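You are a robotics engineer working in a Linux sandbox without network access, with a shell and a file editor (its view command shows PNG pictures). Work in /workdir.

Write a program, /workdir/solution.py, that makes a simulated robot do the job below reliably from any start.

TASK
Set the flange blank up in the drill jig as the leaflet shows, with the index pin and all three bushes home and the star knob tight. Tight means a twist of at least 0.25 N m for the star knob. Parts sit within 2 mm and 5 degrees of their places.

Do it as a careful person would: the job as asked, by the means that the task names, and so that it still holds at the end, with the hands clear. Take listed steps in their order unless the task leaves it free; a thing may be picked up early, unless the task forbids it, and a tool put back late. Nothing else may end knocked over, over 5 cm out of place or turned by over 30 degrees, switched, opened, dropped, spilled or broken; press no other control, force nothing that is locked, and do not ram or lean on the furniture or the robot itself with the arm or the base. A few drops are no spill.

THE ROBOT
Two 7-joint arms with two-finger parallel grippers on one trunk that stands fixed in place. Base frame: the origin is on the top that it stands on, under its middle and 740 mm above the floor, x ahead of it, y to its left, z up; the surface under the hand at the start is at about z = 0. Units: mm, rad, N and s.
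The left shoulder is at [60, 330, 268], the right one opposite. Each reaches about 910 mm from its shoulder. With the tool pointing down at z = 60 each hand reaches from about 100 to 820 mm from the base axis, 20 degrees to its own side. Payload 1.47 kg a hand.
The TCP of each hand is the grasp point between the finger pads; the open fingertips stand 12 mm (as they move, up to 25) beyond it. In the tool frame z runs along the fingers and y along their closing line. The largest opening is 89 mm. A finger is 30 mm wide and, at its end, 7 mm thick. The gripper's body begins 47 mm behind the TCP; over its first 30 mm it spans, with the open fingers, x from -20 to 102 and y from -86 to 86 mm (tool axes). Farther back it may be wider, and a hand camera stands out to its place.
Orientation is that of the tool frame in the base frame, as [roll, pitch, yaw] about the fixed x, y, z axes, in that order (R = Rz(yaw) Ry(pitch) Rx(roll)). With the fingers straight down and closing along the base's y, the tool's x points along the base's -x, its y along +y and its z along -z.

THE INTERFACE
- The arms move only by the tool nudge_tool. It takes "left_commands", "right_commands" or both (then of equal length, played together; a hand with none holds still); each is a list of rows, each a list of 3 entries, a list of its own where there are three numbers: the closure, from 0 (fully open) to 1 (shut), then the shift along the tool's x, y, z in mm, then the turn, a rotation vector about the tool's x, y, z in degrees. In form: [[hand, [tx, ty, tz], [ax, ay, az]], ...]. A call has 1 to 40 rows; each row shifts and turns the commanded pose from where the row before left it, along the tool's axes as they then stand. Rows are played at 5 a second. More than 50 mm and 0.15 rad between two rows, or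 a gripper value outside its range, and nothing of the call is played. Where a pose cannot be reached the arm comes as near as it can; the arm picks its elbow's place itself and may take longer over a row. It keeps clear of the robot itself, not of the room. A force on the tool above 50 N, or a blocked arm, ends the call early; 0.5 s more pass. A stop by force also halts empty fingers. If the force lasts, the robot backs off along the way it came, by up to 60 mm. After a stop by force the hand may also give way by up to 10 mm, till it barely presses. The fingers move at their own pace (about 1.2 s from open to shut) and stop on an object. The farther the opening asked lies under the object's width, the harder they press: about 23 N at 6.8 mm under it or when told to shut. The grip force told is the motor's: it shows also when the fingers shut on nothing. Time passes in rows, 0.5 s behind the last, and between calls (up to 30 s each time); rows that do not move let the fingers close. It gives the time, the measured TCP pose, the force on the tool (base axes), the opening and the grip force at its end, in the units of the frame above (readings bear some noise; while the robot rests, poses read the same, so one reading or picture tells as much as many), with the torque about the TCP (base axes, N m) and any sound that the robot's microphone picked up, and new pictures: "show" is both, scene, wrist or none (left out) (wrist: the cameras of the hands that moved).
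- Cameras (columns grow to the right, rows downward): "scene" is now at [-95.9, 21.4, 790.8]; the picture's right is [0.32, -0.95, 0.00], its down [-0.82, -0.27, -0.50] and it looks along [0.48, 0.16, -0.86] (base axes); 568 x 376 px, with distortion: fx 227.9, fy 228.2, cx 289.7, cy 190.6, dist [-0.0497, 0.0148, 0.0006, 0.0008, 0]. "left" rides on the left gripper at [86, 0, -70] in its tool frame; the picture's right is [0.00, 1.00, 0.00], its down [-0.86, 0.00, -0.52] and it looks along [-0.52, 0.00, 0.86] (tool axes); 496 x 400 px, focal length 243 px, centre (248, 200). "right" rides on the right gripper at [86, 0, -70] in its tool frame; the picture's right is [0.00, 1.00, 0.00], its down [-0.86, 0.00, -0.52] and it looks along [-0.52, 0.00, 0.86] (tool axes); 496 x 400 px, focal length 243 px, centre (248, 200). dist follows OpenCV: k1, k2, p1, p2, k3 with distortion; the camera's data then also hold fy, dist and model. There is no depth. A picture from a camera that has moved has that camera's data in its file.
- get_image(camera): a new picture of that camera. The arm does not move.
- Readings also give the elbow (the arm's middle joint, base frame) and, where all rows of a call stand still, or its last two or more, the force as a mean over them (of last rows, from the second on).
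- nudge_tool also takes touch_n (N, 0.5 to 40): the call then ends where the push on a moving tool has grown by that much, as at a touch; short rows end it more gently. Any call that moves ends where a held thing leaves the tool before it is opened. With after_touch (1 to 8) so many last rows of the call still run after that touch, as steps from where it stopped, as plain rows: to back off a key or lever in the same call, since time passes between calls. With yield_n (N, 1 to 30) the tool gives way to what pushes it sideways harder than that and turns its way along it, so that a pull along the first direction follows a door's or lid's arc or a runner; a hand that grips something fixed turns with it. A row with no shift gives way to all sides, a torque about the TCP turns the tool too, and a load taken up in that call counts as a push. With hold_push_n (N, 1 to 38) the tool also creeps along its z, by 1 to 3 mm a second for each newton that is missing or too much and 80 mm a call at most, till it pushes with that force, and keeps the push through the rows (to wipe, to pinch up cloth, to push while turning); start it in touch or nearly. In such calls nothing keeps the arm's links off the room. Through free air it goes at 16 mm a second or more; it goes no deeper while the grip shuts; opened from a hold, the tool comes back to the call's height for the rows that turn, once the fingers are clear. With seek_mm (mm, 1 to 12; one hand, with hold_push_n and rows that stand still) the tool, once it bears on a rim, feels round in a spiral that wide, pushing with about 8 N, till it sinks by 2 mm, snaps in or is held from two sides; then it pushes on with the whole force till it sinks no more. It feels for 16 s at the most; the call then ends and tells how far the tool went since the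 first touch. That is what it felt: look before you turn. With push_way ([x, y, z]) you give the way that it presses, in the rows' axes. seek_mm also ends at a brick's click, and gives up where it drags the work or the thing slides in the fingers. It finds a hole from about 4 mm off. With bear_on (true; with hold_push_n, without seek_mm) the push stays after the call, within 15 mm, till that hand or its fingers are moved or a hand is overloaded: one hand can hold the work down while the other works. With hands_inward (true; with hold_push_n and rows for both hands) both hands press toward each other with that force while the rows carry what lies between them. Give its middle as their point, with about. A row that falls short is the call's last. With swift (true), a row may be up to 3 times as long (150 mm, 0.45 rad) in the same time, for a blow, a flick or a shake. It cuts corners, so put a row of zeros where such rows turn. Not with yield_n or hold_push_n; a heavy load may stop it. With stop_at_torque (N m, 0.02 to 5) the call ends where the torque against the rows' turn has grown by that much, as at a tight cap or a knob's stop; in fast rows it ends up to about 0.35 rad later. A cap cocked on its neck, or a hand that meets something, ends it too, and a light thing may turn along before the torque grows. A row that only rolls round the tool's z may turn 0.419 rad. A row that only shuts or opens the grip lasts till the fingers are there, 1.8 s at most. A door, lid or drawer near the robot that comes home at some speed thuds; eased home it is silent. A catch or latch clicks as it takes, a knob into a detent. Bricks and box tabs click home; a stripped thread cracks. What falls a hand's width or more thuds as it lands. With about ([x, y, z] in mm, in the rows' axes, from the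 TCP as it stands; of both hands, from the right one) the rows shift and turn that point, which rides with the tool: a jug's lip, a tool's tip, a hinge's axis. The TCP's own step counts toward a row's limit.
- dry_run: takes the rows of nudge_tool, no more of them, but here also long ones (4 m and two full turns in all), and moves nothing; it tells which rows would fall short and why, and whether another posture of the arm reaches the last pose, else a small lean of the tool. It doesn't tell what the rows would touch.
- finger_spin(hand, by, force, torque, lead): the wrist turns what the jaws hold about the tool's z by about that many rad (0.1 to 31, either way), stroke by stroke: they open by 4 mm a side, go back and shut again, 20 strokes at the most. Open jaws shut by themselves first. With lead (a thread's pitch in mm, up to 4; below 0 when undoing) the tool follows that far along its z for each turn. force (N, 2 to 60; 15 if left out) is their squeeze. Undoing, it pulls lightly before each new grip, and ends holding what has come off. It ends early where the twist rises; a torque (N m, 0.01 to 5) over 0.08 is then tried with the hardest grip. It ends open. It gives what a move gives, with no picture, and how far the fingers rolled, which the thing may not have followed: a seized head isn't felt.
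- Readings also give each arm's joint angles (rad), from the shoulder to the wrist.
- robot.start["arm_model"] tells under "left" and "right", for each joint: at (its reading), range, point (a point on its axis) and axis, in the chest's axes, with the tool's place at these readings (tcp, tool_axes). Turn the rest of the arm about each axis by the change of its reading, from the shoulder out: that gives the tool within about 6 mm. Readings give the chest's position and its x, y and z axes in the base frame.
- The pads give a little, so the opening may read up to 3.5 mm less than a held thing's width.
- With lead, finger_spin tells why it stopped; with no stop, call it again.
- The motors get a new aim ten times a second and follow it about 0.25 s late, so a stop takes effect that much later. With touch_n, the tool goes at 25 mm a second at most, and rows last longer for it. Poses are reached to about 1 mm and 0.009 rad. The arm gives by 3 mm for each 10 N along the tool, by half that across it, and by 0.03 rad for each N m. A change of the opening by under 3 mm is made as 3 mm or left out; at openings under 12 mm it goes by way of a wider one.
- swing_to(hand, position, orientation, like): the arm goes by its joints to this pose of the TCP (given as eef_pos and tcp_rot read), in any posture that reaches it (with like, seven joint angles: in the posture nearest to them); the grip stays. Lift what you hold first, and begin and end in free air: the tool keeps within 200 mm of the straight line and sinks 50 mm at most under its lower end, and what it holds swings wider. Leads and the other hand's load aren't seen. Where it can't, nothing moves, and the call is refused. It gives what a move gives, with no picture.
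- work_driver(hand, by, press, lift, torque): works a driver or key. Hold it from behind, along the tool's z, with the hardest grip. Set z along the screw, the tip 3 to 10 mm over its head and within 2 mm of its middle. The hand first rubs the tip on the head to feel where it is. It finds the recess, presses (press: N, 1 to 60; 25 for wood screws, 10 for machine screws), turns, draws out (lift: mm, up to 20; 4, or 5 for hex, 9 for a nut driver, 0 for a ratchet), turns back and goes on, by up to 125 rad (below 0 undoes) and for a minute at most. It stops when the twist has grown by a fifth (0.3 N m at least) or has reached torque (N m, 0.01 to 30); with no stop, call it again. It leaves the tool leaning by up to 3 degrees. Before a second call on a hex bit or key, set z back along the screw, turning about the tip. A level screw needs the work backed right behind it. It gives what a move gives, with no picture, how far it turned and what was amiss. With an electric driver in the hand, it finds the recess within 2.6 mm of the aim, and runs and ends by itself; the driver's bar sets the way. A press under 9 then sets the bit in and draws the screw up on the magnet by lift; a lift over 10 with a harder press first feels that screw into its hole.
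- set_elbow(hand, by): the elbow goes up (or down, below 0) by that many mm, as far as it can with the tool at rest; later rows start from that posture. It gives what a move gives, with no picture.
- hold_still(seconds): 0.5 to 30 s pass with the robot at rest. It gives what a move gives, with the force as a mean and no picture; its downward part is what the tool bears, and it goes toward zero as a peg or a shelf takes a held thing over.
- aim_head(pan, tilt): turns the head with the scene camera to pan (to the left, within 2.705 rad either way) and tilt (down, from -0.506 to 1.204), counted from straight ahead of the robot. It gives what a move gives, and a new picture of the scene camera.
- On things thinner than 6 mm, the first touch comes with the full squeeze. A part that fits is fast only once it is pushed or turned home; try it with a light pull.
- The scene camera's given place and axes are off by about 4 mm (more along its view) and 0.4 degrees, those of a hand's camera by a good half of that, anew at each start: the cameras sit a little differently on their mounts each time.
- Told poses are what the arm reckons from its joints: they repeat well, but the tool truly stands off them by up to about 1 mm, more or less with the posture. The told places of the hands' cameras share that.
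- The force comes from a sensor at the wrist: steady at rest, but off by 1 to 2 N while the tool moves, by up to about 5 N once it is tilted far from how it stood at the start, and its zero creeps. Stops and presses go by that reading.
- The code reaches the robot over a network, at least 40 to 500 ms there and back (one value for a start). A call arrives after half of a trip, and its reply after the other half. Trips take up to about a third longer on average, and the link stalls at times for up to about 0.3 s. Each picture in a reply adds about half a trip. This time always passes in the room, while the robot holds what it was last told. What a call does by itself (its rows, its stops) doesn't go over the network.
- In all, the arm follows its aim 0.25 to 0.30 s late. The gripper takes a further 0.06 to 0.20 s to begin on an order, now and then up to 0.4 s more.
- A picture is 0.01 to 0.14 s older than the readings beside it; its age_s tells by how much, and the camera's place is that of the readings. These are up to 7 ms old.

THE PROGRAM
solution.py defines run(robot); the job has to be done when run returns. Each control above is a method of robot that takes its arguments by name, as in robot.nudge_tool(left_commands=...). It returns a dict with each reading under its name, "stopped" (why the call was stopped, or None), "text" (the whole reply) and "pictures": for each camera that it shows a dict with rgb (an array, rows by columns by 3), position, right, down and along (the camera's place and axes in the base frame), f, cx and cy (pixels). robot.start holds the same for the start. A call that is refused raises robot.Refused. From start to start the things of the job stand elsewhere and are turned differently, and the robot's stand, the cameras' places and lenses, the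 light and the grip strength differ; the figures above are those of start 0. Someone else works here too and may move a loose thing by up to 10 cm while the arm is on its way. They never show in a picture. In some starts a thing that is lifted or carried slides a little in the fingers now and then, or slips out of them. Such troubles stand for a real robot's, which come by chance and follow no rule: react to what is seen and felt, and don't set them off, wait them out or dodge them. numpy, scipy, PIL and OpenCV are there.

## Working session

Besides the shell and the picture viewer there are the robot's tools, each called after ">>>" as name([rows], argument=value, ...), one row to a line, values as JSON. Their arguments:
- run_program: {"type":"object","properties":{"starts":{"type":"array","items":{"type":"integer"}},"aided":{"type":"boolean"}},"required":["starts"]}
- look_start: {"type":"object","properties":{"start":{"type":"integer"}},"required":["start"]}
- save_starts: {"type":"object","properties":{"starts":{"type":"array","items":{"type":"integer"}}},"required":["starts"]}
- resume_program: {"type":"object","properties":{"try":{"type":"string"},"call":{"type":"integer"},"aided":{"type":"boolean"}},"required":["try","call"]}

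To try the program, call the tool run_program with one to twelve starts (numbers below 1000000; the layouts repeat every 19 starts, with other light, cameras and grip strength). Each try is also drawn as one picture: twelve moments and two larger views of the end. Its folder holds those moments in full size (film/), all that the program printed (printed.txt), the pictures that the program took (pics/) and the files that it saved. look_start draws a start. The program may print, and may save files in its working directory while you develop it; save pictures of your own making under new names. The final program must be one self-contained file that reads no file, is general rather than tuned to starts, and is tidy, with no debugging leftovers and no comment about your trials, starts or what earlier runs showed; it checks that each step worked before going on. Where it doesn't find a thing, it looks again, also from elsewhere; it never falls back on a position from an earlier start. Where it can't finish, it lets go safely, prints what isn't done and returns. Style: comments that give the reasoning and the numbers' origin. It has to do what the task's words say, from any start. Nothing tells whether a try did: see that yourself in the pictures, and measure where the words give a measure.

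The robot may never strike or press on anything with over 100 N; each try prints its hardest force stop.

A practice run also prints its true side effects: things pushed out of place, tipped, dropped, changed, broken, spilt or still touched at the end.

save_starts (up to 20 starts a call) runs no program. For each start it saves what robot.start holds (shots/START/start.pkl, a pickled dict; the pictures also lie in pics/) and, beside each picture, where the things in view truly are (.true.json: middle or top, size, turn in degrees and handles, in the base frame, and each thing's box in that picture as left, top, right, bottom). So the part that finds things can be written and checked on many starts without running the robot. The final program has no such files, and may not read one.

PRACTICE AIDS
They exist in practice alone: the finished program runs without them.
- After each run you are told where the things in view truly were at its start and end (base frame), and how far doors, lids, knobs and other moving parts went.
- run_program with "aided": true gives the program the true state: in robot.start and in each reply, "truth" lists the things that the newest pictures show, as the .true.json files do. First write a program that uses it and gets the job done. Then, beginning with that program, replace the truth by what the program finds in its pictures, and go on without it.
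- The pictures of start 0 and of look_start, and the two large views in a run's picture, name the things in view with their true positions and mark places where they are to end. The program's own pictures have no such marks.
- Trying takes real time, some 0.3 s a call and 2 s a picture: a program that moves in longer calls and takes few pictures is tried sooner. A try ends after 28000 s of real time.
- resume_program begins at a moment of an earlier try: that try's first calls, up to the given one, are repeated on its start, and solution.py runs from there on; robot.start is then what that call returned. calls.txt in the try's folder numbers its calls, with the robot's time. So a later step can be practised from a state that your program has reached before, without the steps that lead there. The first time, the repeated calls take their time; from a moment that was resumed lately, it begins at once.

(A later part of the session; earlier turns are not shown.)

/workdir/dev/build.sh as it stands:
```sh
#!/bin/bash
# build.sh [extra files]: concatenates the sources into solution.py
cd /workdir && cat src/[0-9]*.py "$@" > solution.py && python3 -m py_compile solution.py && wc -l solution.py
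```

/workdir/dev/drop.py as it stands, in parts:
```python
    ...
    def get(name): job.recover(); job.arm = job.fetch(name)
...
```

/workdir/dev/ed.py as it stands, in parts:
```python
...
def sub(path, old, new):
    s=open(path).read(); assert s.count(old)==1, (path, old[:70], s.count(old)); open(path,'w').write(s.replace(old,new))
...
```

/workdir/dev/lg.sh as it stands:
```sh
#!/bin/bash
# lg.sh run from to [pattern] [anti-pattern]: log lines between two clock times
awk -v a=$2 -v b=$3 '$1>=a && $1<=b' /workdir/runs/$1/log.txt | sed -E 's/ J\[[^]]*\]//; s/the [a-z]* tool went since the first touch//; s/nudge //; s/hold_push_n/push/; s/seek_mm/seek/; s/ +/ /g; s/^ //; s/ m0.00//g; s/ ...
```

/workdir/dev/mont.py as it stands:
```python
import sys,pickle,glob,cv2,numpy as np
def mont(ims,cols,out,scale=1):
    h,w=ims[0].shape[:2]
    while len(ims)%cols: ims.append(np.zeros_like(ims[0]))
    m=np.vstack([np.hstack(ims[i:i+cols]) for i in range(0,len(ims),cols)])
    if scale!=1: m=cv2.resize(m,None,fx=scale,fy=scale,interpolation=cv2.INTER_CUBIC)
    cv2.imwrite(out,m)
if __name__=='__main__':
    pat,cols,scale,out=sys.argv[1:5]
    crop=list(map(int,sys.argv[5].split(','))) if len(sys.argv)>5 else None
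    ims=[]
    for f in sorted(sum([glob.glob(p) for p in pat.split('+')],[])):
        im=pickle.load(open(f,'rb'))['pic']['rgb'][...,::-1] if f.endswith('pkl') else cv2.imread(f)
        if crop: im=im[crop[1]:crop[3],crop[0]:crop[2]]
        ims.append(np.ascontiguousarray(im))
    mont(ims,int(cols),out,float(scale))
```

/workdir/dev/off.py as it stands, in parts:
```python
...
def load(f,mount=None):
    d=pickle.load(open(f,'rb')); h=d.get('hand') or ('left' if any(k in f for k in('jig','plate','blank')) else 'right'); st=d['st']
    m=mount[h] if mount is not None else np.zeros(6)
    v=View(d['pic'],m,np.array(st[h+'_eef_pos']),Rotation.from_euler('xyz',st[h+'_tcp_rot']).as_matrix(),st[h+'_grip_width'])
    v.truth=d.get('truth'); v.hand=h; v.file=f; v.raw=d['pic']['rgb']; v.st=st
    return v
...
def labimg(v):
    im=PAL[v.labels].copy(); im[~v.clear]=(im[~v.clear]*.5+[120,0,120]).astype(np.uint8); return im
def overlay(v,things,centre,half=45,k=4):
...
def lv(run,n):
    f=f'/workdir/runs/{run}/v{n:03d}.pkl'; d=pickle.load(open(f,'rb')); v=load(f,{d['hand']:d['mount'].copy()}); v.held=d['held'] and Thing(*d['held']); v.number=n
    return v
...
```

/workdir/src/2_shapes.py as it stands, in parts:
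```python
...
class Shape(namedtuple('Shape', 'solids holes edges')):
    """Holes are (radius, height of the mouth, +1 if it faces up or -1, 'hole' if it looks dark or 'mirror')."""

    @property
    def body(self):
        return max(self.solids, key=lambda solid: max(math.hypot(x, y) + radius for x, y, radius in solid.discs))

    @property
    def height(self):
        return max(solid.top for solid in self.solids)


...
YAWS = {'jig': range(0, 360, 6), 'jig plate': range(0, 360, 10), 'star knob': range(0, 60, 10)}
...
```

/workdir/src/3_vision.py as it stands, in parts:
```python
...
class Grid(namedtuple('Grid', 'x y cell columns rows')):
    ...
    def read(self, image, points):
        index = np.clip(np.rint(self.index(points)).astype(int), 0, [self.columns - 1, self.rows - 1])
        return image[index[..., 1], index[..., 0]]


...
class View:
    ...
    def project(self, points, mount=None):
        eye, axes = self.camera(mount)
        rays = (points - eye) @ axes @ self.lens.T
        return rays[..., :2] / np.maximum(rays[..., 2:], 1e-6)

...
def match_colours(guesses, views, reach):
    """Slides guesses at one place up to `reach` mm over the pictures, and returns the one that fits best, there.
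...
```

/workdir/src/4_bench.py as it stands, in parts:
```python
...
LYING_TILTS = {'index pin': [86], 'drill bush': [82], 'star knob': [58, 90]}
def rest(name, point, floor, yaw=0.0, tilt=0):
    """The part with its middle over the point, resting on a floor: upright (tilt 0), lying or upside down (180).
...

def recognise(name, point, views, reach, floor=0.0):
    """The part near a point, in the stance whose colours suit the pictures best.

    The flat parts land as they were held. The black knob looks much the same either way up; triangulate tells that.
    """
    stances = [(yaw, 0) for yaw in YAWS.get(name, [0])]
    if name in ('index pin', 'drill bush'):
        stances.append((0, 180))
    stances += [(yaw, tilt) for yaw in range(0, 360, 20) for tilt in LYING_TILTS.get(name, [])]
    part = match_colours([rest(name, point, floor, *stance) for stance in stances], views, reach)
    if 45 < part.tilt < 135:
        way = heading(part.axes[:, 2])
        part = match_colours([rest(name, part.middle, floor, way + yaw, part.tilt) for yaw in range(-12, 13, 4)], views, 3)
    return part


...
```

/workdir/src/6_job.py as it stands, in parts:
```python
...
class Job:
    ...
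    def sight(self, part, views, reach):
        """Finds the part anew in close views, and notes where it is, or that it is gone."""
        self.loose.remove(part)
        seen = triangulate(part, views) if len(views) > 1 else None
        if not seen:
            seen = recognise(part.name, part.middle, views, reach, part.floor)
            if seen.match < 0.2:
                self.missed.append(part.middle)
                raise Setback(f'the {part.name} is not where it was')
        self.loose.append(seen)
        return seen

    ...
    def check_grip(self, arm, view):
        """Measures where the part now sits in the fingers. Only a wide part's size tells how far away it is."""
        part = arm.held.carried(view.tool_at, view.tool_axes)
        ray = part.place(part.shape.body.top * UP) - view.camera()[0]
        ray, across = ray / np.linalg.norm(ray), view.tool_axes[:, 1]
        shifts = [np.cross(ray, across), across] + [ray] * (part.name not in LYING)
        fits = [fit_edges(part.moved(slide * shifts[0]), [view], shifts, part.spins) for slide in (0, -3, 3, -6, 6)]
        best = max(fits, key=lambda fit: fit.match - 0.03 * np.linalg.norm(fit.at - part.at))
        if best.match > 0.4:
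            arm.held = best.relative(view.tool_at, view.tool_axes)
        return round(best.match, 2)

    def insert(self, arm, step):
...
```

```bash
cd /workdir && cat dev/off.py; cat dev/ed.py; cat dev/t_kn*.py | head -60
```

```text
import sys,glob,pickle,time
sys.path.insert(0,'/workdir/dev')
for f in sorted(glob.glob('/workdir/src/[0-9]*.py')): exec(compile(open(f).read(),f,'exec'))
from mont import mont
def load(f,mount=None):
    d=pickle.load(open(f,'rb')); h=d.get('hand') or ('left' if any(k in f for k in('jig','plate','blank')) else 'right'); st=d['st']
    m=mount[h] if mount is not None else np.zeros(6)
    v=View(d['pic'],m,np.array(st[h+'_eef_pos']),Rotation.from_euler('xyz',st[h+'_tcp_rot']).as_matrix(),st[h+'_grip_width'])
    v.truth=d.get('truth'); v.hand=h; v.file=f; v.raw=d['pic']['rgb']; v.st=st
    return v
PAL=np.array([(60,140,60),(255,255,255),(130,110,100),(0,0,0),(255,60,0),(0,0,255),(0,220,255),(60,120,170),(0,255,0),(20,70,20)],np.uint8)
def labimg(v):
    im=PAL[v.labels].copy(); im[~v.clear]=(im[~v.clear]*.5+[120,0,120]).astype(np.uint8); return im
def overlay(v,things,centre,half=45,k=4):
    u=np.rint(v.project(np.array(centre,float))).astype(int); x0,y0=u-half
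    im=cv2.warpAffine(v.raw[...,::-1],np.array([[k,0,(0.5-x0)*k-.5],[0,k,(0.5-y0)*k-.5]]),(2*half*k,2*half*k),flags=cv2.INTER_CUBIC)
    im=(255*(im/255.)**.75).astype(np.uint8)
    for t,mode in things:
        if mode=='edges':
            loc,px,n,_=trace_edges(v,t,1.5,())
            for p in v.project(t.place(loc)): cv2.circle(im,(int((p[0]+.5-x0)*k),int((p[1]+.5-y0)*k)),1,(255,0,255),-1)
        else:
            for p in v.project(t.outline()): cv2.circle(im,(int((p[0]+.5-x0)*k),int((p[1]+.5-y0)*k)),1,(0,255,255),-1)
    return im
np.set_printoptions(suppress=True,precision=2,linewidth=200)
def lv(run,n):
    f=f'/workdir/runs/{run}/v{n:03d}.pkl'; d=pickle.load(open(f,'rb')); v=load(f,{d['hand']:d['mount'].copy()}); v.held=d['held'] and Thing(*d['held']); v.number=n
    return v
def true_thing(v,name,near):
    t=min([t for t in v.truth if t['name']==name],key=lambda t:apart(t['centre'],near)); h=SHAPES[name].height
    A=turn('z',t['yaw']); return Thing(name,np.array(t['centre'],float)-[0,0,h/2]-(16.5*A[:,0] if name=='jig plate' else 0),A)
A='/workdir/src/5_arm.py'; J='/workdir/src/6_job.py'; B='/workdir/src/4_bench.py'; V='/workdir/src/3_vision.py'; S='/workdir/src/2_shapes.py'; H='/workdir/src/1_head.py'; D='/workdir/dev/debug.py'
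def sub(path, old, new):
    s=open(path).read(); assert s.count(old)==1, (path, old[:70], s.count(old)); open(path,'w').write(s.replace(old,new))
def between(path, a, b, new):
    s=open(path).read(); i=s.index(a); j=s.index(b,i) if b else len(s); open(path,'w').write(s[:i]+new+s[j:])
exec(open('/workdir/dev/t_ly.py').read().split("if __name__")[0])
def knob(v): return [t for t in v.truth if t['name']=='star knob'][0]
if __name__=='__main__':
  rows=[]
  for run,ts in (('020_start59',(116,118,149,210,234,236)),('020_start60',(115,117,146,149,166,168))):
    top=[];bot=[]
    for t in ts:
        v=lv(run,looks(run,t-.1,t+1)[0]); c=knob(v)['centre']; h=54 if v.tool_at[2]<120 else 36; k=216//(2*h)
        top.append(overlay(v,[],c,h,k)); u=np.rint(v.project(np.array(c,float))).astype(int); L=np.pad(labimg(v),((100,100),(100,100),(0,0)))[u[1]+100-h:u[1]+100+h,u[0]+100-h:u[0]+100+h]; bot.append(cv2.resize(L,(216,216),interpolation=cv2.INTER_NEAREST))
    rows+=[np.hstack(top),np.hstack(bot)]
  cv2.imwrite('/workdir/pics/a.png',np.vstack(rows))
exec(open('/workdir/dev/t_ly.py').read().split("if __name__")[0])
import os
from multiprocessing import Pool
cv2.setNumThreads(1)
def one(run):
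    out=[];cur=None;sets=[];last=None
    for l in open(f'/workdir/runs/{run}/log.txt'):
        m=re.search(r'\. look v(\d+)',l)
        if m: last=int(m[1])
        if '> survey' in l: cur=[]
        elif '= survey' in l and cur: sets.append(cur); cur=None
        elif cur is not None and m: cur.append(last)
        elif '= sight <knob' in l: sets.append([last])
    for ns in [s for s in sets if len(s)>1][:2]+[s for s in sets if len(s)==1]:
        vs=[lv(run,n) for n in ns]; T=[t for v in vs for t in v.truth or [] if t['name']=='star knob']
        if not T: continue
        c=np.array(T[0]['centre'],float); vs=sorted((v for v in vs if v.shows(v.project(c))),key=lambda v:np.linalg.norm(v.camera()[0]-c))[:3]
        a=match_colours([rest('star knob',c,0,y) for y in range(0,60,10)],vs,10); b=match_colours([rest('star knob',c,0,y,t) for y in range(0,360,20) for t in (58,90)],vs,10)
        v=vs[0]; px=np.rint(v.project(box_points([[-9,-9,28],[9,9,28]],1)+at_height(c,0))).astype(int); s=v.rgb.sum(2)[px[:,1],px[:,0]]
        out.append((T[0]['tilt'],'S' if len(ns)>1 else 'C',round(a.match,2),round(b.match,2),round(float(np.percentile(s,5)/np.median(s)),2)))
        if a.match<.4 and T[0]['tilt']<5: print(run,ns[0],c,a.match)
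    return out
runs=[os.path.basename(r) for r in sorted(glob.glob('/workdir/runs/01[6-9]*')+glob.glob('/workdir/runs/02*')) if os.path.exists(r+'/log.txt')]
R=[x for o in Pool(2).map(one,runs) for x in o]
for key in sorted({(10*round(x[0]/10),x[1]) for x in R}):
    X=np.array([x[2:] for x in R if (10*round(x[0]/10),x[1])==key],float); print(key,len(X),'stand',np.percentile(X[:,0],[0,50,100]),'lying-stand',np.percentile(X[:,1]-X[:,0],[0,50,100]),'dark',np.percentile(X[:,2],[0,50,100]))
exec(open('/workdir/dev/t_ly.py').read().split("if __name__")[0])
for run,ts in (('020_start59',((116,118),(121,123),(139,141),(147,149),(158,160),(207,210),(234,236))),('020_start60',((115,117),(120,123),(146,149),(166,168)))):
    for a,b in ts:
        vs=[lv(run,looks(run,t-.1,t+1)[0]) for t in (a,b)]; t=[t for t in vs[1].truth if t['name']=='star knob'][0]
        p=recognise('star knob',np.array(t['centre'],float),vs[:1],40); q=triangulate(p,vs) or recognise('star knob',p.middle,vs,8)
        print(t['centre'],t['tilt'],'->',q.middle.round(),round(q.tilt),round(heading(q.axes[:,2])-t['yaw']),round(q.match,2))
```

```bash
cd /workdir && grep -E "look v10[0-9]|look v99" runs/021_start74/log.txt | cut -c1-100; cat dev/t_ly.py | head -12; cat > dev/t_kn4.py <<'E'
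exec(open('/workdir/dev/off.py').read())
run='021_start74'
top=[];bot=[]
for n in (100,101,102,103,104):
    try: v=lv(run,n)
    except Exception as e: continue
    c=[t for t in v.truth if t['name']=='star knob'][0]['centre']
    h=54; k=2
    ly=match_colours([rest('star knob',np.array(c,float),0,y,t) for y in range(0,360,20) for t in (58,90)],[v],10)
    st=match_colours([rest('star knob',np.array(c,float),0,y) for y in range(0,60,10)],[v],10)
    print(n,v.tool_at,'lying',ly.middle,round(ly.tilt),round(ly.match,2),'stand',st.middle,round(st.match,2))
    top.append(overlay(v,[(ly,'o')],c,h,k)); u=np.rint(v.project(np.array(c,float))).astype(int); L=np.pad(labimg(v),((100,100),(100,100),(0,0)))[u[1]+100-h:u[1]+100+h,u[0]+100-h:u[0]+100+h]; bot.append(cv2.resize(L,(216,216),interpolation=cv2.INTER_NEAREST))
cv2.imwrite('/workdir/pics/a.png',np.vstack([np.hstack(top),np.hstack(bot)]))
E
python3 dev/t_kn4.py
```

```text
 686.2  . look v99 R P([366.5 -212.0 81.7] y-67 p-44)
 690.6  . look v100 R P([363.6 -206.1 149.8] y-68 p-0)
 693.6  . look v101 R P([363.2 -206.4 79.7] y-68 p-0)
 697.9  . look v102 R P([362.3 -202.5 149.4] y-41 p0)
 701.0  . look v103 R P([360.5 -199.9 79.0] y-40 p-0)
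 710.0 . look v104 R P([361.0 -203.2 149.8] y-30 p-0)
exec(open('/workdir/dev/off.py').read())
import re
def looks(run,t0,t1):
    return [int(re.search(r'look v(\d+)',l)[1]) for l in open(f'/workdir/runs/{run}/log.txt') if '. look v' in l and t0<=float(l.split()[0])<=t1]
if __name__=='__main__':
    sets=[('019_start74',looks('019_start74',290,294)+looks('019_start74',380,385),[359,347,10]),('018_start38',looks('018_start38',208,213),[495,-13,10]),('018_start38',looks('018_start38',226,231),[559,-119,10])]
    top=[];bot=[]
    for run,ns,c in sets:
        for n in ns:
            v=lv(run,n); im=overlay(v,[],c,27,4); top.append(im)
            u=np.rint(v.project(np.array(c,float))).astype(int); L=np.pad(labimg(v),((40,40),(40,40),(0,0)))[u[1]+13:u[1]+67,u[0]+13:u[0]+67]; bot.append(cv2.resize(L,(216,216),interpolation=cv2.INTER_NEAREST))
    t2=[];b2=[]
100 [ 363.6 -206.1  149.8] lying [ 360.   -199.83   18.56] 90 0.82 stand [ 362.48 -203.14   14.  ] 0.66
101 [ 363.2 -206.4   79.7] lying [ 360.83 -199.83   18.56] 90 0.86 stand [ 362.48 -203.14   14.  ] 0.83
102 [ 362.3 -202.5  149.4] lying [ 360.83 -199.83   18.56] 90 0.81 stand [ 361.65 -203.14   14.  ] 0.68
103 [ 360.5 -199.9   79. ] lying [ 364.96 -207.27   16.75] 58 0.83 stand [ 361.65 -203.14   14.  ] 0.83
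104 [ 361.  -203.2  149.8] lying [ 349.24 -208.76   18.56] 90 -0.95 stand [ 349.24 -208.76   14.  ] -0.97
```

View /workdir/pics/a.png

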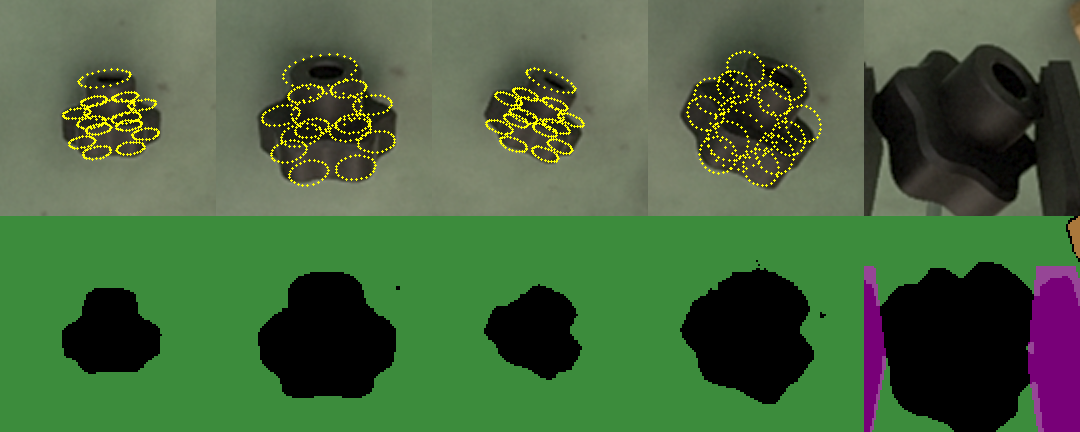

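```bash
cd /workdir && for f in runs/*/log.txt; do if grep -q "SLIP" $f; then echo "== $f"; grep -B3 "\. SLIP" $f | sed -E 's/ J\[[^]]*\]//; s/ +/ /g; s/F\[[^]]*\]//' | cut -c1-130; fi; done
```

```text
== runs/018_start38/log.txt
 323.9 . R nudge 9 [389.2 151.7 127.5] w39.2  | STOP stopped in row 3 (right hand): the force on the tool passed its limit at 63 N
 323.9 !! set_down the right hand did not arrive: stopped in row 3 (right hand): the force on the tool passed its limit at 63 N (t
 323.9 > set_down R
 325.1 . SLIP R [388.5 151.9 134.4] w0.0 stopped in row 3 (right hand): the force on the tool passed its limit at 70 N (the readin
== runs/018_start42/log.txt
 70.5 . L nudge 6 {'touch_n': 6} [228.2 295.4 40.7] w58.0  
 72.0 . L nudge 1 [228.2 295.4 40.7] w35.9  
 72.0 > set_down L
 73.8 . SLIP L [274.9 307.7 150.1] w0.0 stopped in row 5 (left hand): the held thing left the tool; the commanded pose is now the 
== runs/021_start12/log.txt
 272.2 . R nudge 7 {'touch_n': 6} [439.0 -461.6 28.8] w41.6  
 273.7 . R nudge 1 [438.9 -461.6 28.7] w20.0  
 273.7 > set_down R
 278.2 . SLIP R [453.6 -483.9 149.5] w0.0 stopped in row 19 (right hand): the held thing left the tool; the commanded pose is now 
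--
 353.0 . R nudge 3 [320.6 -398.3 150.5] w18.1  
 353.9 . look v59 R P([320.9 -398.4 150.5] y-60 p0)
 353.9 = check_grip 0.65 <pin [-0.1 1.5 53.5] y119.8 t179.8 m0.00> tcp [320.9 -398.4 150.5] TRUE [320 -398 119] y169.0 t1 
 355.9 . SLIP R [339.0 -299.7 150.6] w0.0 stopped in row 6 (right hand): the held thing left the tool; the commanded pose is now t
--
 536.6 . R nudge 4 {'touch_n': 6} [280.2 -94.7 40.1] w36.0  
 538.2 . R nudge 1 [280.4 -95.0 39.1] w14.0  
 538.2 > set_down R
 540.6 . SLIP R [280.5 -102.9 150.5] w0.0 stopped in row 7 (right hand): the held thing left the tool; the commanded pose is now t
--
 595.6 . R nudge 7 {'touch_n': 6} [523.9 -476.6 27.6] w42.0  
 597.5 . R nudge 1 [523.9 -476.6 27.8] w20.0  
 597.5 > set_down R
 606.1 . SLIP R [516.2 -441.8 48.7] w0.0 stopped in row 36 (right hand): the held thing left the tool; the commanded pose is now t
--
 738.8 . R nudge 7 {'touch_n': 6} [385.6 -437.8 28.5] w42.0  
 740.4 . R nudge 1 [385.6 -437.7 28.6] w19.6  
 740.4 > set_down R
 742.1 . SLIP R [386.0 -437.7 150.0] w0.0 stopped in row 5 (right hand): the held thing left the tool; the commanded pose is now t
```

```bash
cd /workdir && ls runs | tr '\n' ' '; echo; grep -il "slip\|left the tool" runs/*/printed.txt runs/*/calls.txt 2>/dev/null; head -5 runs/021_start12/calls.txt | cut -c1-200; ls runs/021_start12 | grep -v "^v"
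```

```text
002_start1 003_start1 004_start1 005_start1 007_start13 008_start12 009_start12 010_start0 010_start17 011_start0 011_start21 011_start22 011_start23 011_start30 011_start36 013_start41 013_start43 014_start43 015_start43 016_start33 016_start43 017_start25 017_start29 018_start38 018_start42 018_start49 018_start55 019_start58 019_start59 019_start60 019_start74 020_start59 020_start60 021_start12 021_start74 
runs/008_start12/printed.txt
runs/013_start41/printed.txt
runs/016_start43/printed.txt
runs/017_start25/printed.txt
runs/017_start29/printed.txt
runs/018_start38/printed.txt
runs/018_start42/printed.txt
runs/021_start12/printed.txt
1 3.0 s swing_to
2 6.5 s swing_to
3 8.4 s nudge_tool
4 9.3 s nudge_tool
5 11.2 s nudge_tool
calls.txt
film
film.png
log.txt
pics
printed.txt
solution.py
```

```bash
cd /workdir && for r in 008_start12 013_start41 016_start43 017_start25 017_start29; do echo "== $r"; grep -i -B2 "left the tool\|slip" runs/$r/printed.txt | sed -E 's/ J\[[^]]*\]//; s/ +/ /g' | cut -c1-190 | head -14; done; cat runs/018_start42/printed.txt | head; W=150 N=12 dev/lg.sh 018_start42 60 80
```

```text
== 008_start12
grip right 1 20.0 27.9 [0.0, -0.3, 0.1] 135.7 None
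move right [ 479. -408. 150.] err [-0.4 0.3 0.2] [ 0.0006 0.002 -0.0016] None [-0.1, -0.2, 0.0] 14.4 t 137.1
move right [423.8 30.5 150. ] err [ 54.7 -434.2 0.5] [0.0011 0.0018 0.524 ] stopped in row 1 (right hand): the held thing left the tool; the commanded pose is now the measured one [0.0, 0.0,
== 013_start41
the drill bush is not where it was
the drill bush does not go in
the drill bush slipped out of the fingers
--
the drill bush is not home
the drill bush is not home
the drill bush slipped out of the fingers
== 016_start43
the flange blank slipped out of the fingers
--
the jig plate does not go in
the index pin is not home
the drill bush slipped out of the fingers
== 017_start25
the left hand did not arrive: stopped in row 5 (left hand): the held thing left the tool; the commanded pose is now the measured one
the jig plate slipped out of the fingers
== 017_start29
the left hand did not arrive: stopped in row 4 (left hand): the held thing left the tool; the commanded pose is now the measured one
the jig plate slipped out of the fingers
the drill bush slipped out of the fingers
Setback: the flange blank slipped out of the fingers.
Setback: the jig plate does not go in.
The jig is set up and the star knob is tight.
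clock 591.2
60.8 . look v12 L P([288.9 151.9 139.5] y-178 p0)
60.8 fit (v9 v10 v11 v12) <jig [289.2 150.6 0.0] y-89.8 m0.66> moved [0.5 -1.9 0.0]
60.8 = calibrate [0.23 -3.29 3.05 -0.06 0.10 0.04]<jig [289.2 150.6 0.0] y-89.8> 
60.8 = plan (L W(w36 p20 r20) P([230.0 295.5 40.9] y-150 p20) 58) 
63.8 . L 8 [229.6 295.1 149.5] w58.0 F[-0.1 -0.2 -0.3] 
64.7 . look v13 L P([230.0 294.9 149.7] y-150 p20)
64.7 = sight <blank [227.8 293.5 0.0] m0.94> TRUE [228 294 15] y-88.0 t0 
66.1 . L 3 [228.1 294.1 72.6] w58.0 F[-0.3 0.1 0.2] 
67.0 . look v14 L P([227.8 294.0 72.2] y-150 p20)
67.0 = sight <blank [227.8 294.5 0.0] m0.76> TRUE [228 294 15] y-88.0 t0 
67.0 > pick L <blank [227.8 294.5 0.0] m0.76> W(w36 p20 r20)
68.4 . L 1 [228.2 295.2 61.9] w58.0 F[-0.2 0.1 -0.1] 
```

```bash
cd /workdir && cat > dev/t_dist.py <<'E'
import json,glob,math
for s in range(19):
    T={}
    for f in glob.glob(f'/workdir/shots/{s}/**/*.true.json',recursive=True):
        d=json.load(open(f)); d=d if isinstance(d,list) else d.get('things',d)
        for t in d: T[(t['name'],tuple(t.get('centre',t.get('top'))))]=t
    jig=[k[1] for k in T if 'jig' in k[0] and 'plate' not in k[0]]
    if not jig: print(s,'no jig',[k[0] for k in T]); continue
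    j=jig[0]
    print(s,j[:2],' '.join(f"{k[0].split()[-1][:5]}{math.hypot(k[1][0]-j[0],k[1][1]-j[1]):.0f}" for k in sorted(T) if k[0].split()[-1] in('blank','plate','pin','bush','washer','knob')))
E
python3 dev/t_dist.py
```

```text
0 (668.0, 189.0) washe188 bush506 bush266 bush343 blank416 pin204 plate302 knob504
1 (627.0, 102.0) washe453 bush526 bush447 bush177 blank446 pin189 plate309 knob341
2 (653.0, -16.0) washe446 bush236 bush205 bush322 blank361 pin585 plate245 knob426
3 (670.0, 52.0) washe465 bush417 bush372 bush191 blank443 pin289 plate419 knob324
4 (576.0, 130.0) washe181 bush445 bush392 bush146 blank385 pin467 plate484 knob487
5 (593.0, 130.0) washe295 bush360 bush333 blank431 pin401 plate420 knob437
6 (669.0, -17.0) washe428 bush423 bush188 bush228 blank520 pin357 plate276 knob579
7 (611.0, 113.0) washe177 bush439 bush444 bush293 blank423 pin337 plate253 knob435
8 (629.0, 200.0) washe466 bush442 bush532 bush219 blank225 pin136 plate476 knob439
9 (569.0, 126.0) washe184 bush459 bush316 bush302 blank455 pin417 plate394 knob356
10 (581.0, 41.0) washe287 bush203 blank453 plate508
11 (622.0, 210.0) washe407 bush417 bush173 bush326 blank440 pin409 plate295 knob382
12 (679.0, 50.0) washe397 bush412 bush391 bush500 blank406 pin456 plate292 knob216
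13 (682.0, 25.0) washe605 bush430 bush419 bush169 blank529 pin512 plate340 knob302
14 (664.0, 42.0) washe423 bush497 bush348 bush337 blank553 pin427 plate439 knob180
15 (660.0, 81.0) washe539 bush459 bush418 bush325 blank422 pin215 plate280 knob407
16 (629.0, -73.0) washe403 bush374 bush287 blank423 plate533 knob371
17 (653.0, 253.0) washe488 bush522 bush171 bush528 blank339 pin378 plate330 knob426
18 (628.0, 103.0) washe195 bush337 bush176 bush277 blank427 pin432 plate429 knob560
```

```bash
cd /workdir && sed -i "s/if 'jig' in k\[0\] and 'plate' not in k\[0\]/if 'jig' in k[0] and 'plate' not in k[0] and 'leaf' not in k[0] and 'card' not in k[0]/" dev/t_dist.py && python3 dev/t_dist.py; python3 -c "
import json,glob
print({t['name'] for f in glob.glob('/workdir/shots/0/**/*.true.json',recursive=True) for t in json.load(open(f))})"
```

```text
0 no jig ['flange blank', 'jig plate', 'drill bush', 'drill bush', 'drill bush', 'index pin', 'clamp washer', 'star knob', 'bush block', 'flange jig leaflet']
1 no jig ['flange blank', 'jig plate', 'drill bush', 'drill bush', 'drill bush', 'index pin', 'clamp washer', 'star knob', 'flange jig leaflet', 'bush block']
2 no jig ['flange blank', 'jig plate', 'drill bush', 'drill bush', 'drill bush', 'index pin', 'clamp washer', 'star knob', 'bush block', 'flange jig leaflet']
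3 no jig ['flange blank', 'jig plate', 'drill bush', 'drill bush', 'drill bush', 'index pin', 'clamp washer', 'star knob', 'bush block', 'flange jig leaflet']
4 no jig ['flange blank', 'jig plate', 'drill bush', 'drill bush', 'drill bush', 'index pin', 'clamp washer', 'star knob', 'bush block', 'flange jig leaflet', 'sealed tin']
5 no jig ['flange blank', 'jig plate', 'drill bush', 'drill bush', 'index pin', 'clamp washer', 'star knob', 'bush block', 'flange jig leaflet']
6 no jig ['flange blank', 'jig plate', 'drill bush', 'drill bush', 'drill bush', 'index pin', 'clamp washer', 'star knob', 'bush block', 'flange jig leaflet']
7 no jig ['flange blank', 'jig plate', 'drill bush', 'drill bush', 'drill bush', 'index pin', 'clamp washer', 'star knob', 'bush block', 'flange jig leaflet', 'sealed tin']
8 no jig ['flange blank', 'jig plate', 'drill bush', 'drill bush', 'drill bush', 'index pin', 'clamp washer', 'star knob', 'bush block', 'flange jig leaflet', 'sealed tin']
9 no jig ['flange blank', 'jig plate', 'drill bush', 'drill bush', 'drill bush', 'index pin', 'clamp washer', 'star knob', 'flange jig leaflet', 'bush block']
10 no jig ['flange blank', 'jig plate', 'drill bush', 'clamp washer', 'flange jig leaflet', 'bush block', 'chip brush']
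11 no jig ['flange blank', 'jig plate', 'drill bush', 'drill bush', 'drill bush', 'index pin', 'clamp washer', 'star knob', 'bush block', 'flange jig leaflet']
12 no jig ['flange blank', 'jig plate', 'drill bush', 'drill bush', 'drill bush', 'index pin', 'clamp washer', 'star knob', 'bush block', 'flange jig leaflet']
13 no jig ['flange blank', 'jig plate', 'drill bush', 'drill bush', 'drill bush', 'index pin', 'clamp washer', 'star knob', 'flange jig leaflet', 'bush block']
14 no jig ['flange blank', 'jig plate', 'drill bush', 'drill bush', 'drill bush', 'index pin', 'clamp washer', 'star knob', 'bush block', 'flange jig leaflet']
15 no jig ['flange blank', 'jig plate', 'drill bush', 'drill bush', 'drill bush', 'index pin', 'clamp washer', 'star knob', 'bush block', 'flange jig leaflet']
16 no jig ['flange blank', 'jig plate', 'drill bush', 'drill bush', 'clamp washer', 'star knob', 'bush block', 'flange jig leaflet']
17 no jig ['flange blank', 'jig plate', 'drill bush', 'drill bush', 'drill bush', 'index pin', 'clamp washer', 'star knob', 'flange jig leaflet', 'bush block']
18 no jig ['flange blank', 'jig plate', 'drill bush', 'drill bush', 'drill bush', 'index pin', 'clamp washer', 'star knob', 'bush block', 'flange jig leaflet']Traceback (most recent call last):
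  File "<string>", line 3, in <module>
    print({t['name'] for f in glob.glob('/workdir/shots/0/**/*.true.json',recursive=True) for t in json.load(open(f))})
           ~^^^^^^^^
TypeError: string indices must be integers, not 'str'
```

```bash
cd /workdir && cat > /tmp/e.py <<'E'
exec(open('/workdir/dev/ed.py').read())
sub(S,"""    @property
    def middle(self):""","""    @property
    def lies(self):
        return 45 < self.tilt < 135

    @property
    def middle(self):""")
sub(B,'''def recognise(name, point, views, reach, floor=0.0):
    """The part near a point, in the stance whose colours suit the pictures best.
''','''def recognise(name, point, views, reach, floor=0.0, lying=False):
    """The part near a point, in the stance whose colours suit the pictures best; it may be known to be `lying`.
''')
sub(B,'''    stances = [(yaw, 0) for yaw in YAWS.get(name, [0])]
    if name in ('index pin', 'drill bush'):
        stances.append((0, 180))
    stances += [(yaw, tilt) for yaw in range(0, 360, 20) for tilt in LYING_TILTS.get(name, [])]
    part = match_colours([rest(name, point, floor, *stance) for stance in stances], views, reach)
    if 45 < part.tilt < 135:''','''    stances = [(yaw, tilt) for yaw in range(0, 360, 20) for tilt in LYING_TILTS.get(name, [])]
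    if not lying:
        stances += [(yaw, 0) for yaw in YAWS.get(name, [0])] + [(0, 180)] * (name in ('index pin', 'drill bush'))
    part = match_colours([rest(name, point, floor, *stance) for stance in stances], views, reach)
    if part.lies:''')
sub(J,"seen = recognise(part.name, part.middle, views, reach, part.floor)","seen = recognise(part.name, part.middle, views, reach, part.floor, lying=part.lies and len(views) > 1)")
sub(J,"        if 45 < part.tilt < 135:\n","        if part.lies:\n")
sub(J,"        return round(best.match, 2)\n","")
E
python3 /tmp/e.py && dev/build.sh dev/debug.py
```

```text
1407 solution.py
```

>>> run_program(starts=[38,43,25,26,27,28,29,12,13,33,34,35], aided=true)

```text
start 38: the program ran to its end; ended at 538 s after 252 calls; force stops 0; side effects: none; picture: runs/022_start38/film.png
truly, at the start (base frame, mm): flange blank middle [253.0, 158.0, 15.0], turned -47.0 degrees; jig plate middle [443.0, 390.0, 13.0], turned -25.0 degrees; drill bush middle [584.0, -144.0, 12.0], turned 88.0 degrees; drill bush middle [495.0, -13.0, 10.0], turned 91.0 degrees; drill bush middle [200.0, -3.0, 12.0], turned -114.0 degrees; index pin middle [498.0, 77.0, 22.0], turned 100.0 degrees; clamp washer middle [480.0, 189.0, 5.0], turned 124.0 degrees; star knob middle [250.0, -93.0, 14.0], turned 124.0 degrees; flange jig leaflet middle [668.0, 189.0, 133.0], turned -87.0 degrees; bush block middle [441.0, -77.0, 11.0], turned -88.0 degrees
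truly, at the end (base frame, mm): flange blank middle [390.0, 150.0, 41.0], turned -33.0 degrees; jig plate middle [390.0, 133.0, 49.0], turned -90.0 degrees; drill bush middle [356.0, 130.0, 48.0], turned 78.0 degrees; index pin middle [390.0, 76.0, 44.0], turned 82.0 degrees; clamp washer middle [391.0, 150.0, 66.0], turned 124.0 degrees
Setback: the fingers did not get the drill bush.
Setback: the drill bush could not be taken.
The jig is set up and the star knob is tight.
clock 537.7

start 43: the program ran to its end; ended at 682 s after 362 calls; force stops 0; side effects: none; picture: runs/022_start43/film.png
truly, at the start (base frame, mm): flange blank middle [192.0, 288.0, 15.0], turned -46.0 degrees; jig plate middle [465.0, 530.0, 13.0], turned 118.0 degrees; drill bush middle [308.0, -43.0, 12.0], turned 53.0 degrees; drill bush middle [145.0, 174.0, 12.0], turned 76.0 degrees; drill bush middle [257.0, 2.0, 12.0], turned 23.0 degrees; index pin middle [210.0, 12.0, 22.0], turned 90.0 degrees; clamp washer middle [305.0, 65.0, 5.0], turned -24.0 degrees; star knob middle [319.0, -210.0, 14.0], turned 12.0 degrees; bush block middle [410.0, -70.0, 11.0], turned -90.0 degrees; flange jig leaflet middle [593.0, 130.0, 133.0], turned -98.0 degrees; sealed tin middle [650.0, -330.0, 35.0], turned -102.0 degrees
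truly, at the end (base frame, mm): flange blank middle [340.0, 200.0, 41.0], turned -66.0 degrees; jig plate middle [340.0, 184.0, 49.0], turned -90.0 degrees; drill bush middle [340.0, 239.0, 48.0], turned -52.0 degrees; drill bush middle [374.0, 181.0, 48.0], turned 38.0 degrees; drill bush middle [306.0, 181.0, 48.0], turned 118.0 degrees; index pin middle [340.0, 126.0, 44.0], turned 132.0 degrees; clamp washer middle [295.0, 144.0, 36.0], turned -41.0 degrees; star knob middle [319.0, -210.0, 14.0], turned 12.0 degrees
Setback: the drill bush is not where it was.
Setback: the clamp washer is not home.
Setback: the clamp washer is not where it was.
Setback: the clamp washer was not found.
Setback: the clamp washer was not found.
Setback: the clamp washer was not found.
Setback: the clamp washer was not found.
Setback: the clamp washer was not found.
Setback: the clamp washer was not found.
Setback: the clamp washer was not found.
Setback: the clamp washer was not found.
Not done: the clamp washer is not fitted.
Not done: the star knob is not fitted.
Not done: the star knob is not tight.
clock 681.5

start 25: the program ran to its end; ended at 474 s after 203 calls; force stops 0; side effects: none; picture: runs/022_start25/film.png
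truly, at the start (base frame, mm): flange blank middle [212.0, 231.0, 15.0], turned 19.0 degrees; jig plate middle [409.0, 77.0, 13.0], turned -34.0 degrees; drill bush middle [489.0, -70.0, 12.0], turned -23.0 degrees; drill bush middle [276.0, -173.0, 12.0], turned 51.0 degrees; drill bush middle [531.0, -198.0, 12.0], turned -104.0 degrees; index pin middle [364.0, -203.0, 22.0], turned 67.0 degrees; clamp washer middle [243.0, 29.0, 5.0], turned -45.0 degrees; star knob middle [133.0, -236.0, 14.0], turned 169.0 degrees; bush block middle [460.0, -320.0, 11.0], turned -90.0 degrees; flange jig leaflet middle [669.0, -17.0, 133.0], turned -87.0 degrees
truly, at the end (base frame, mm): flange blank middle [390.0, -50.0, 41.0], turned 17.0 degrees; jig plate middle [390.0, -66.0, 49.0], turned -90.0 degrees; drill bush middle [424.0, -69.0, 48.0], turned 126.0 degrees; drill bush middle [356.0, -69.0, 48.0], turned 112.0 degrees; drill bush middle [390.0, -11.0, 48.0], turned -179.0 degrees; index pin middle [390.0, -124.0, 44.0], turned 83.0 degrees; clamp washer middle [390.0, -49.0, 66.0], turned -74.0 degrees; star knob middle [390.0, -50.0, 85.0], turned -118.0 degrees
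The jig is set up and the star knob is tight.
clock 473.9

start 26: the program ran to its end; ended at 613 s after 314 calls; force stops 0; side effects: none; picture: runs/022_start26/film.png
truly, at the start (base frame, mm): flange blank middle [195.0, 187.0, 15.0], turned -134.0 degrees; jig plate middle [403.0, 257.0, 13.0], turned 70.0 degrees; drill bush middle [501.0, -159.0, 12.0], turned -74.0 degrees; drill bush middle [471.0, -308.0, 12.0], turned 58.0 degrees; drill bush middle [279.0, -174.0, 12.0], turned -176.0 degrees; index pin middle [334.0, -79.0, 22.0], turned 155.0 degrees; clamp washer middle [445.0, 52.0, 5.0], turned 26.0 degrees; star knob middle [237.0, -109.0, 14.0], turned -10.0 degrees; flange jig leaflet middle [611.0, 113.0, 133.0], turned -89.0 degrees; bush block middle [410.0, -220.0, 11.0], turned -90.0 degrees
truly, at the end (base frame, mm): jig plate middle [340.0, 33.0, 49.0], turned -90.0 degrees; star knob middle [340.0, 50.0, 85.0], turned 18.0 degrees
Setback: the flange blank is not where it was.
Setback: the clamp washer is not home.
Setback: the fingers did not get the star knob.
Setback: the left hand did not arrive: out of reach.
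The jig is set up and the star knob is tight.
clock 613.2

start 27: the program ran to its end; ended at 639 s after 344 calls; force stops 0; side effects: none; picture: runs/022_start27/film.png
truly, at the start (base frame, mm): flange blank middle [437.0, 318.0, 15.0], turned 34.0 degrees; jig plate middle [261.0, 502.0, 13.0], turned 178.0 degrees; drill bush middle [418.0, 142.0, 12.0], turned -143.0 degrees; drill bush middle [195.0, -107.0, 12.0], turned -167.0 degrees; drill bush middle [187.0, 204.0, 12.0], turned 60.0 degrees; index pin middle [498.0, 162.0, 22.0], turned -46.0 degrees; clamp washer middle [332.0, -159.0, 5.0], turned 99.0 degrees; star knob middle [288.0, -76.0, 14.0], turned 153.0 degrees; bush block middle [410.0, -70.0, 11.0], turned -90.0 degrees; flange jig leaflet middle [629.0, 200.0, 133.0], turned -90.0 degrees
truly, at the end (base frame, mm): flange blank middle [340.0, 200.0, 41.0], turned 6.0 degrees; jig plate middle [340.0, 184.0, 49.0], turned -90.0 degrees; drill bush middle [418.0, 142.0, 12.0], turned -143.0 degrees; drill bush middle [195.0, -107.0, 12.0], turned -167.0 degrees; drill bush middle [187.0, 204.0, 12.0], turned 60.0 degrees; index pin middle [498.0, 162.0, 22.0], turned -46.0 degrees; clamp washer middle [332.0, -159.0, 5.0], turned 99.0 degrees; star knob middle [288.0, -76.0, 14.0], turned 153.0 degrees
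Setback: the jig plate slipped out of the fingers.
Setback: no hand can get at the index pin.
Setback: no hand can get at the index pin.
Setback: no hand can get at the index pin.
Setback: no hand can get at the index pin.
Setback: no hand can get at the index pin.
Setback: no hand can get at the index pin.
Setback: no hand can get at the index pin.
Setback: no hand can get at the index pin.
Setback: no hand can get at the index pin.
Setback: no hand can get at the index pin.
Not done: the index pin is not fitted.
Not done: the drill bush is not fitted.
Not done: the drill bush is not fitted.
Not done: the drill bush is not fitted.
Not done: the clamp washer is not fitted.
Not done: the star knob is not fitted.
Not done: the star knob is not tight.
clock 639.1

start 28: the program ran to its end; ended at 554 s after 232 calls; force stops 1, the hardest at 50 N; side effects: none; picture: runs/022_start28/film.png
truly, at the start (base frame, mm): flange blank middle [118.0, 189.0, 15.0], turned 175.0 degrees; jig plate middle [378.0, 471.0, 13.0], turned -43.0 degrees; drill bush middle [271.0, 21.0, 12.0], turned 178.0 degrees; drill bush middle [111.0, 97.0, 12.0], turned 20.0 degrees; drill bush middle [525.0, -173.0, 12.0], turned 110.0 degrees; index pin middle [296.0, -189.0, 22.0], turned 157.0 degrees; clamp washer middle [395.0, 67.0, 5.0], turned 50.0 degrees; star knob middle [253.0, -37.0, 14.0], turned 142.0 degrees; flange jig leaflet middle [569.0, 126.0, 133.0], turned -90.0 degrees; bush block middle [360.0, -120.0, 11.0], turned -90.0 degrees
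truly, at the end (base frame, mm): jig plate middle [290.0, 134.0, 49.0], turned -90.0 degrees; drill bush middle [290.0, 189.0, 48.0], turned -6.0 degrees; drill bush middle [259.0, 130.0, 55.0], turned -117.0 degrees; drill bush middle [324.0, 130.0, 48.0], turned 82.0 degrees; index pin middle [290.0, 76.0, 44.0], turned -157.0 degrees; clamp washer middle [290.0, 151.0, 66.0], turned 56.0 degrees; star knob middle [290.0, 150.0, 85.0], turned -21.0 degrees; chip brush middle [588.0, 625.0, 6.0], turned -72.0 degrees
Setback: the jig plate slipped out of the fingers.
The jig is set up and the star knob is tight.
clock 553.9

start 29: the program ran to its end; ended at 693 s after 326 calls; force stops 0; side effects: none; picture: runs/022_start29/film.png
truly, at the start (base frame, mm): flange blank middle [131.0, 95.0, 15.0], turned -140.0 degrees; jig plate middle [229.0, 407.0, 13.0], turned 120.0 degrees; drill bush middle [379.0, 57.0, 12.0], turned -128.0 degrees; drill bush middle [266.0, -205.0, 12.0], turned -52.0 degrees; drill bush middle [292.0, -61.0, 12.0], turned -47.0 degrees; index pin middle [285.0, -162.0, 22.0], turned 60.0 degrees; clamp washer middle [368.0, 234.0, 5.0], turned 152.0 degrees; star knob middle [90.0, -204.0, 14.0], turned 147.0 degrees; flange jig leaflet middle [581.0, 41.0, 133.0], turned -89.0 degrees; bush block middle [360.0, -170.0, 11.0], turned -90.0 degrees; chip brush middle [588.0, 575.0, 6.0], turned -72.0 degrees
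truly, at the end (base frame, mm): jig plate middle [290.0, 83.0, 49.0], turned -90.0 degrees; drill bush middle [324.0, 81.0, 48.0], turned -158.0 degrees; drill bush middle [290.0, 139.0, 48.0], turned 9.0 degrees; drill bush middle [256.0, 80.0, 48.0], turned -17.0 degrees; index pin middle [290.0, 26.0, 44.0], turned -176.0 degrees; clamp washer middle [290.0, 99.0, 67.0], turned 123.0 degrees; star knob middle [290.0, 100.0, 85.0], turned -93.0 degrees
Setback: the index pin slipped out of the fingers.
Setback: something is in the way of the fingers at the index pin.
Setback: something is in the way of the fingers at the index pin.
Setback: the clamp washer slipped out of the fingers.
The jig is set up and the star knob is tight.
clock 693.3

start 12: the program ran to its end; ended at 504 s after 192 calls; force stops 0; side effects: none; picture: runs/022_start12/film.png
truly, at the start (base frame, mm): flange blank middle [298.0, 191.0, 15.0], turned 10.0 degrees; jig plate middle [456.0, 239.0, 13.0], turned 90.0 degrees; drill bush middle [311.0, -136.0, 12.0], turned 9.0 degrees; drill bush middle [479.0, -408.0, 12.0], turned 73.0 degrees; drill bush middle [373.0, -193.0, 12.0], turned 151.0 degrees; index pin middle [325.0, -237.0, 22.0], turned -147.0 degrees; clamp washer middle [290.0, -27.0, 5.0], turned -37.0 degrees; star knob middle [484.0, -42.0, 14.0], turned -162.0 degrees; bush block middle [460.0, -220.0, 11.0], turned -90.0 degrees; flange jig leaflet middle [679.0, 50.0, 133.0], turned -90.0 degrees
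truly, at the end (base frame, mm): flange blank middle [390.0, 50.0, 41.0], turned -6.0 degrees; jig plate middle [390.0, 33.0, 49.0], turned -90.0 degrees; drill bush middle [424.0, 30.0, 48.0], turned -98.0 degrees; drill bush middle [391.0, 89.0, 48.0], turned -138.0 degrees; drill bush middle [356.0, 31.0, 48.0], turned -137.0 degrees; index pin middle [390.0, -24.0, 44.0], turned -126.0 degrees; clamp washer middle [391.0, 50.0, 67.0], turned -37.0 degrees; star knob middle [390.0, 50.0, 85.0], turned 12.0 degrees
The jig is set up and the star knob is tight.
clock 504.2

start 13: the program ran to its end; ended at 195 s after 141 calls; force stops 0; side effects: none; picture: runs/022_start13/film.png
truly, at the start (base frame, mm): flange blank middle [256.0, 339.0, 15.0], turned 97.0 degrees; jig plate middle [457.0, 280.0, 13.0], turned 117.0 degrees; drill bush middle [549.0, 129.0, 12.0], turned -56.0 degrees; drill bush middle [254.0, 71.0, 12.0], turned -101.0 degrees; drill bush middle [350.0, -231.0, 12.0], turned 155.0 degrees; index pin middle [174.0, -35.0, 22.0], turned 19.0 degrees; clamp washer middle [197.0, -336.0, 5.0], turned 108.0 degrees; star knob middle [633.0, -273.0, 14.0], turned 22.0 degrees; flange jig leaflet middle [682.0, 25.0, 133.0], turned -91.0 degrees; bush block middle [460.0, -220.0, 11.0], turned -90.0 degrees
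truly, at the end (base frame, mm): flange blank middle [256.0, 339.0, 15.0], turned 97.0 degrees; jig plate middle [457.0, 280.0, 13.0], turned 117.0 degrees; drill bush middle [549.0, 129.0, 12.0], turned -56.0 degrees; drill bush middle [254.0, 71.0, 12.0], turned -101.0 degrees; drill bush middle [350.0, -231.0, 12.0], turned 155.0 degrees; index pin middle [174.0, -35.0, 22.0], turned 19.0 degrees; clamp washer middle [197.0, -336.0, 5.0], turned 108.0 degrees; star knob middle [633.0, -273.0, 14.0], turned 22.0 degrees
Setback: the fingers did not get the flange blank.
Setback: the fingers did not get the flange blank.
Setback: the fingers did not get the flange blank.
Setback: the fingers did not get the flange blank.
Setback: the fingers did not get the flange blank.
Setback: the fingers did not get the flange blank.
Setback: the fingers did not get the flange blank.
Setback: the fingers did not get the flange blank.
Setback: the fingers did not get the flange blank.
Setback: the fingers did not get the flange blank.
Not done: the flange blank is not fitted.
Not done: the jig plate is not fitted.
Not done: the index pin is not fitted.
Not done: the drill bush is not fitted.
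Not done: the drill bush is not fitted.
Not done: the drill bush is not fitted.
Not done: the clamp washer is not fitted.
Not done: the star knob is not fitted.
Not done: the star knob is not tight.
clock 195.4

start 33: the program ran to its end; ended at 515 s after 205 calls; force stops 0; side effects: none; picture: runs/022_start33/film.png
truly, at the start (base frame, mm): flange blank middle [191.0, 328.0, 15.0], turned -95.0 degrees; jig plate middle [440.0, 420.0, 13.0], turned -117.0 degrees; drill bush middle [654.0, -295.0, 12.0], turned -53.0 degrees; drill bush middle [331.0, 144.0, 12.0], turned -101.0 degrees; index pin middle [588.0, -378.0, 22.0], turned -120.0 degrees; clamp washer middle [343.0, -233.0, 5.0], turned 92.0 degrees; star knob middle [484.0, 45.0, 14.0], turned -12.0 degrees; bush block middle [460.0, -220.0, 11.0], turned -90.0 degrees; flange jig leaflet middle [664.0, 42.0, 133.0], turned -91.0 degrees
truly, at the end (base frame, mm): flange blank middle [390.0, 50.0, 41.0], turned -142.0 degrees; jig plate middle [390.0, 34.0, 49.0], turned -90.0 degrees; drill bush middle [390.0, 89.0, 48.0], turned 142.0 degrees; drill bush middle [356.0, 31.0, 48.0], turned -175.0 degrees; index pin middle [390.0, -24.0, 44.0], turned -41.0 degrees; star knob middle [390.0, 50.0, 85.0], turned -50.0 degrees
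The jig is set up and the star knob is tight.
clock 514.9

start 34: the program ran to its end; ended at 456 s after 177 calls; force stops 0; side effects: none; picture: runs/022_start34/film.png
truly, at the start (base frame, mm): flange blank middle [262.0, 220.0, 15.0], turned 22.0 degrees; jig plate middle [452.0, 268.0, 13.0], turned -50.0 degrees; drill bush middle [238.0, -99.0, 12.0], turned 74.0 degrees; drill bush middle [244.0, 44.0, 12.0], turned -62.0 degrees; drill bush middle [385.0, -92.0, 12.0], turned -30.0 degrees; index pin middle [475.0, -29.0, 22.0], turned 71.0 degrees; star knob middle [264.0, -11.0, 14.0], turned -160.0 degrees; bush block middle [460.0, -220.0, 11.0], turned -90.0 degrees; flange jig leaflet middle [660.0, 81.0, 133.0], turned -91.0 degrees
truly, at the end (base frame, mm): flange blank middle [390.0, 50.0, 41.0], turned 7.0 degrees; jig plate middle [390.0, 34.0, 49.0], turned -90.0 degrees; drill bush middle [356.0, 31.0, 48.0], turned 135.0 degrees; drill bush middle [424.0, 30.0, 48.0], turned 161.0 degrees; drill bush middle [391.0, 89.0, 48.0], turned 135.0 degrees; index pin middle [390.0, -24.0, 44.0], turned 69.0 degrees; star knob middle [390.0, 50.0, 85.0], turned -50.0 degrees
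The jig is set up and the star knob is tight.
clock 456.4

start 35: the program ran to its end; ended at 570 s after 200 calls; force stops 0; side effects: none; picture: runs/022_start35/film.png
truly, at the start (base frame, mm): flange blank middle [269.0, 149.0, 15.0], turned -18.0 degrees; jig plate middle [325.0, 365.0, 13.0], turned 128.0 degrees; drill bush middle [170.0, -93.0, 12.0], turned 76.0 degrees; drill bush middle [256.0, -52.0, 12.0], turned 92.0 degrees; drill bush middle [343.0, -99.0, 12.0], turned 123.0 degrees; index pin middle [207.0, -140.0, 22.0], turned 78.0 degrees; clamp washer middle [242.0, 40.0, 5.0], turned 108.0 degrees; star knob middle [469.0, -408.0, 14.0], turned -97.0 degrees; bush block middle [460.0, -220.0, 11.0], turned -90.0 degrees; flange jig leaflet middle [629.0, -73.0, 133.0], turned -97.0 degrees
truly, at the end (base frame, mm): flange blank middle [390.0, 50.0, 41.0], turned -50.0 degrees; jig plate middle [390.0, 34.0, 49.0], turned -90.0 degrees; drill bush middle [356.0, 31.0, 48.0], turned 121.0 degrees; drill bush middle [424.0, 31.0, 48.0], turned -28.0 degrees; drill bush middle [390.0, 89.0, 48.0], turned 33.0 degrees; index pin middle [390.0, -24.0, 44.0], turned 94.0 degrees; clamp washer middle [390.0, 50.0, 66.0], turned 93.0 degrees; star knob middle [390.0, 50.0, 85.0], turned 71.0 degrees
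Setback: the flange blank is not where it was.
The jig is set up and the star knob is tight.
clock 569.9
```

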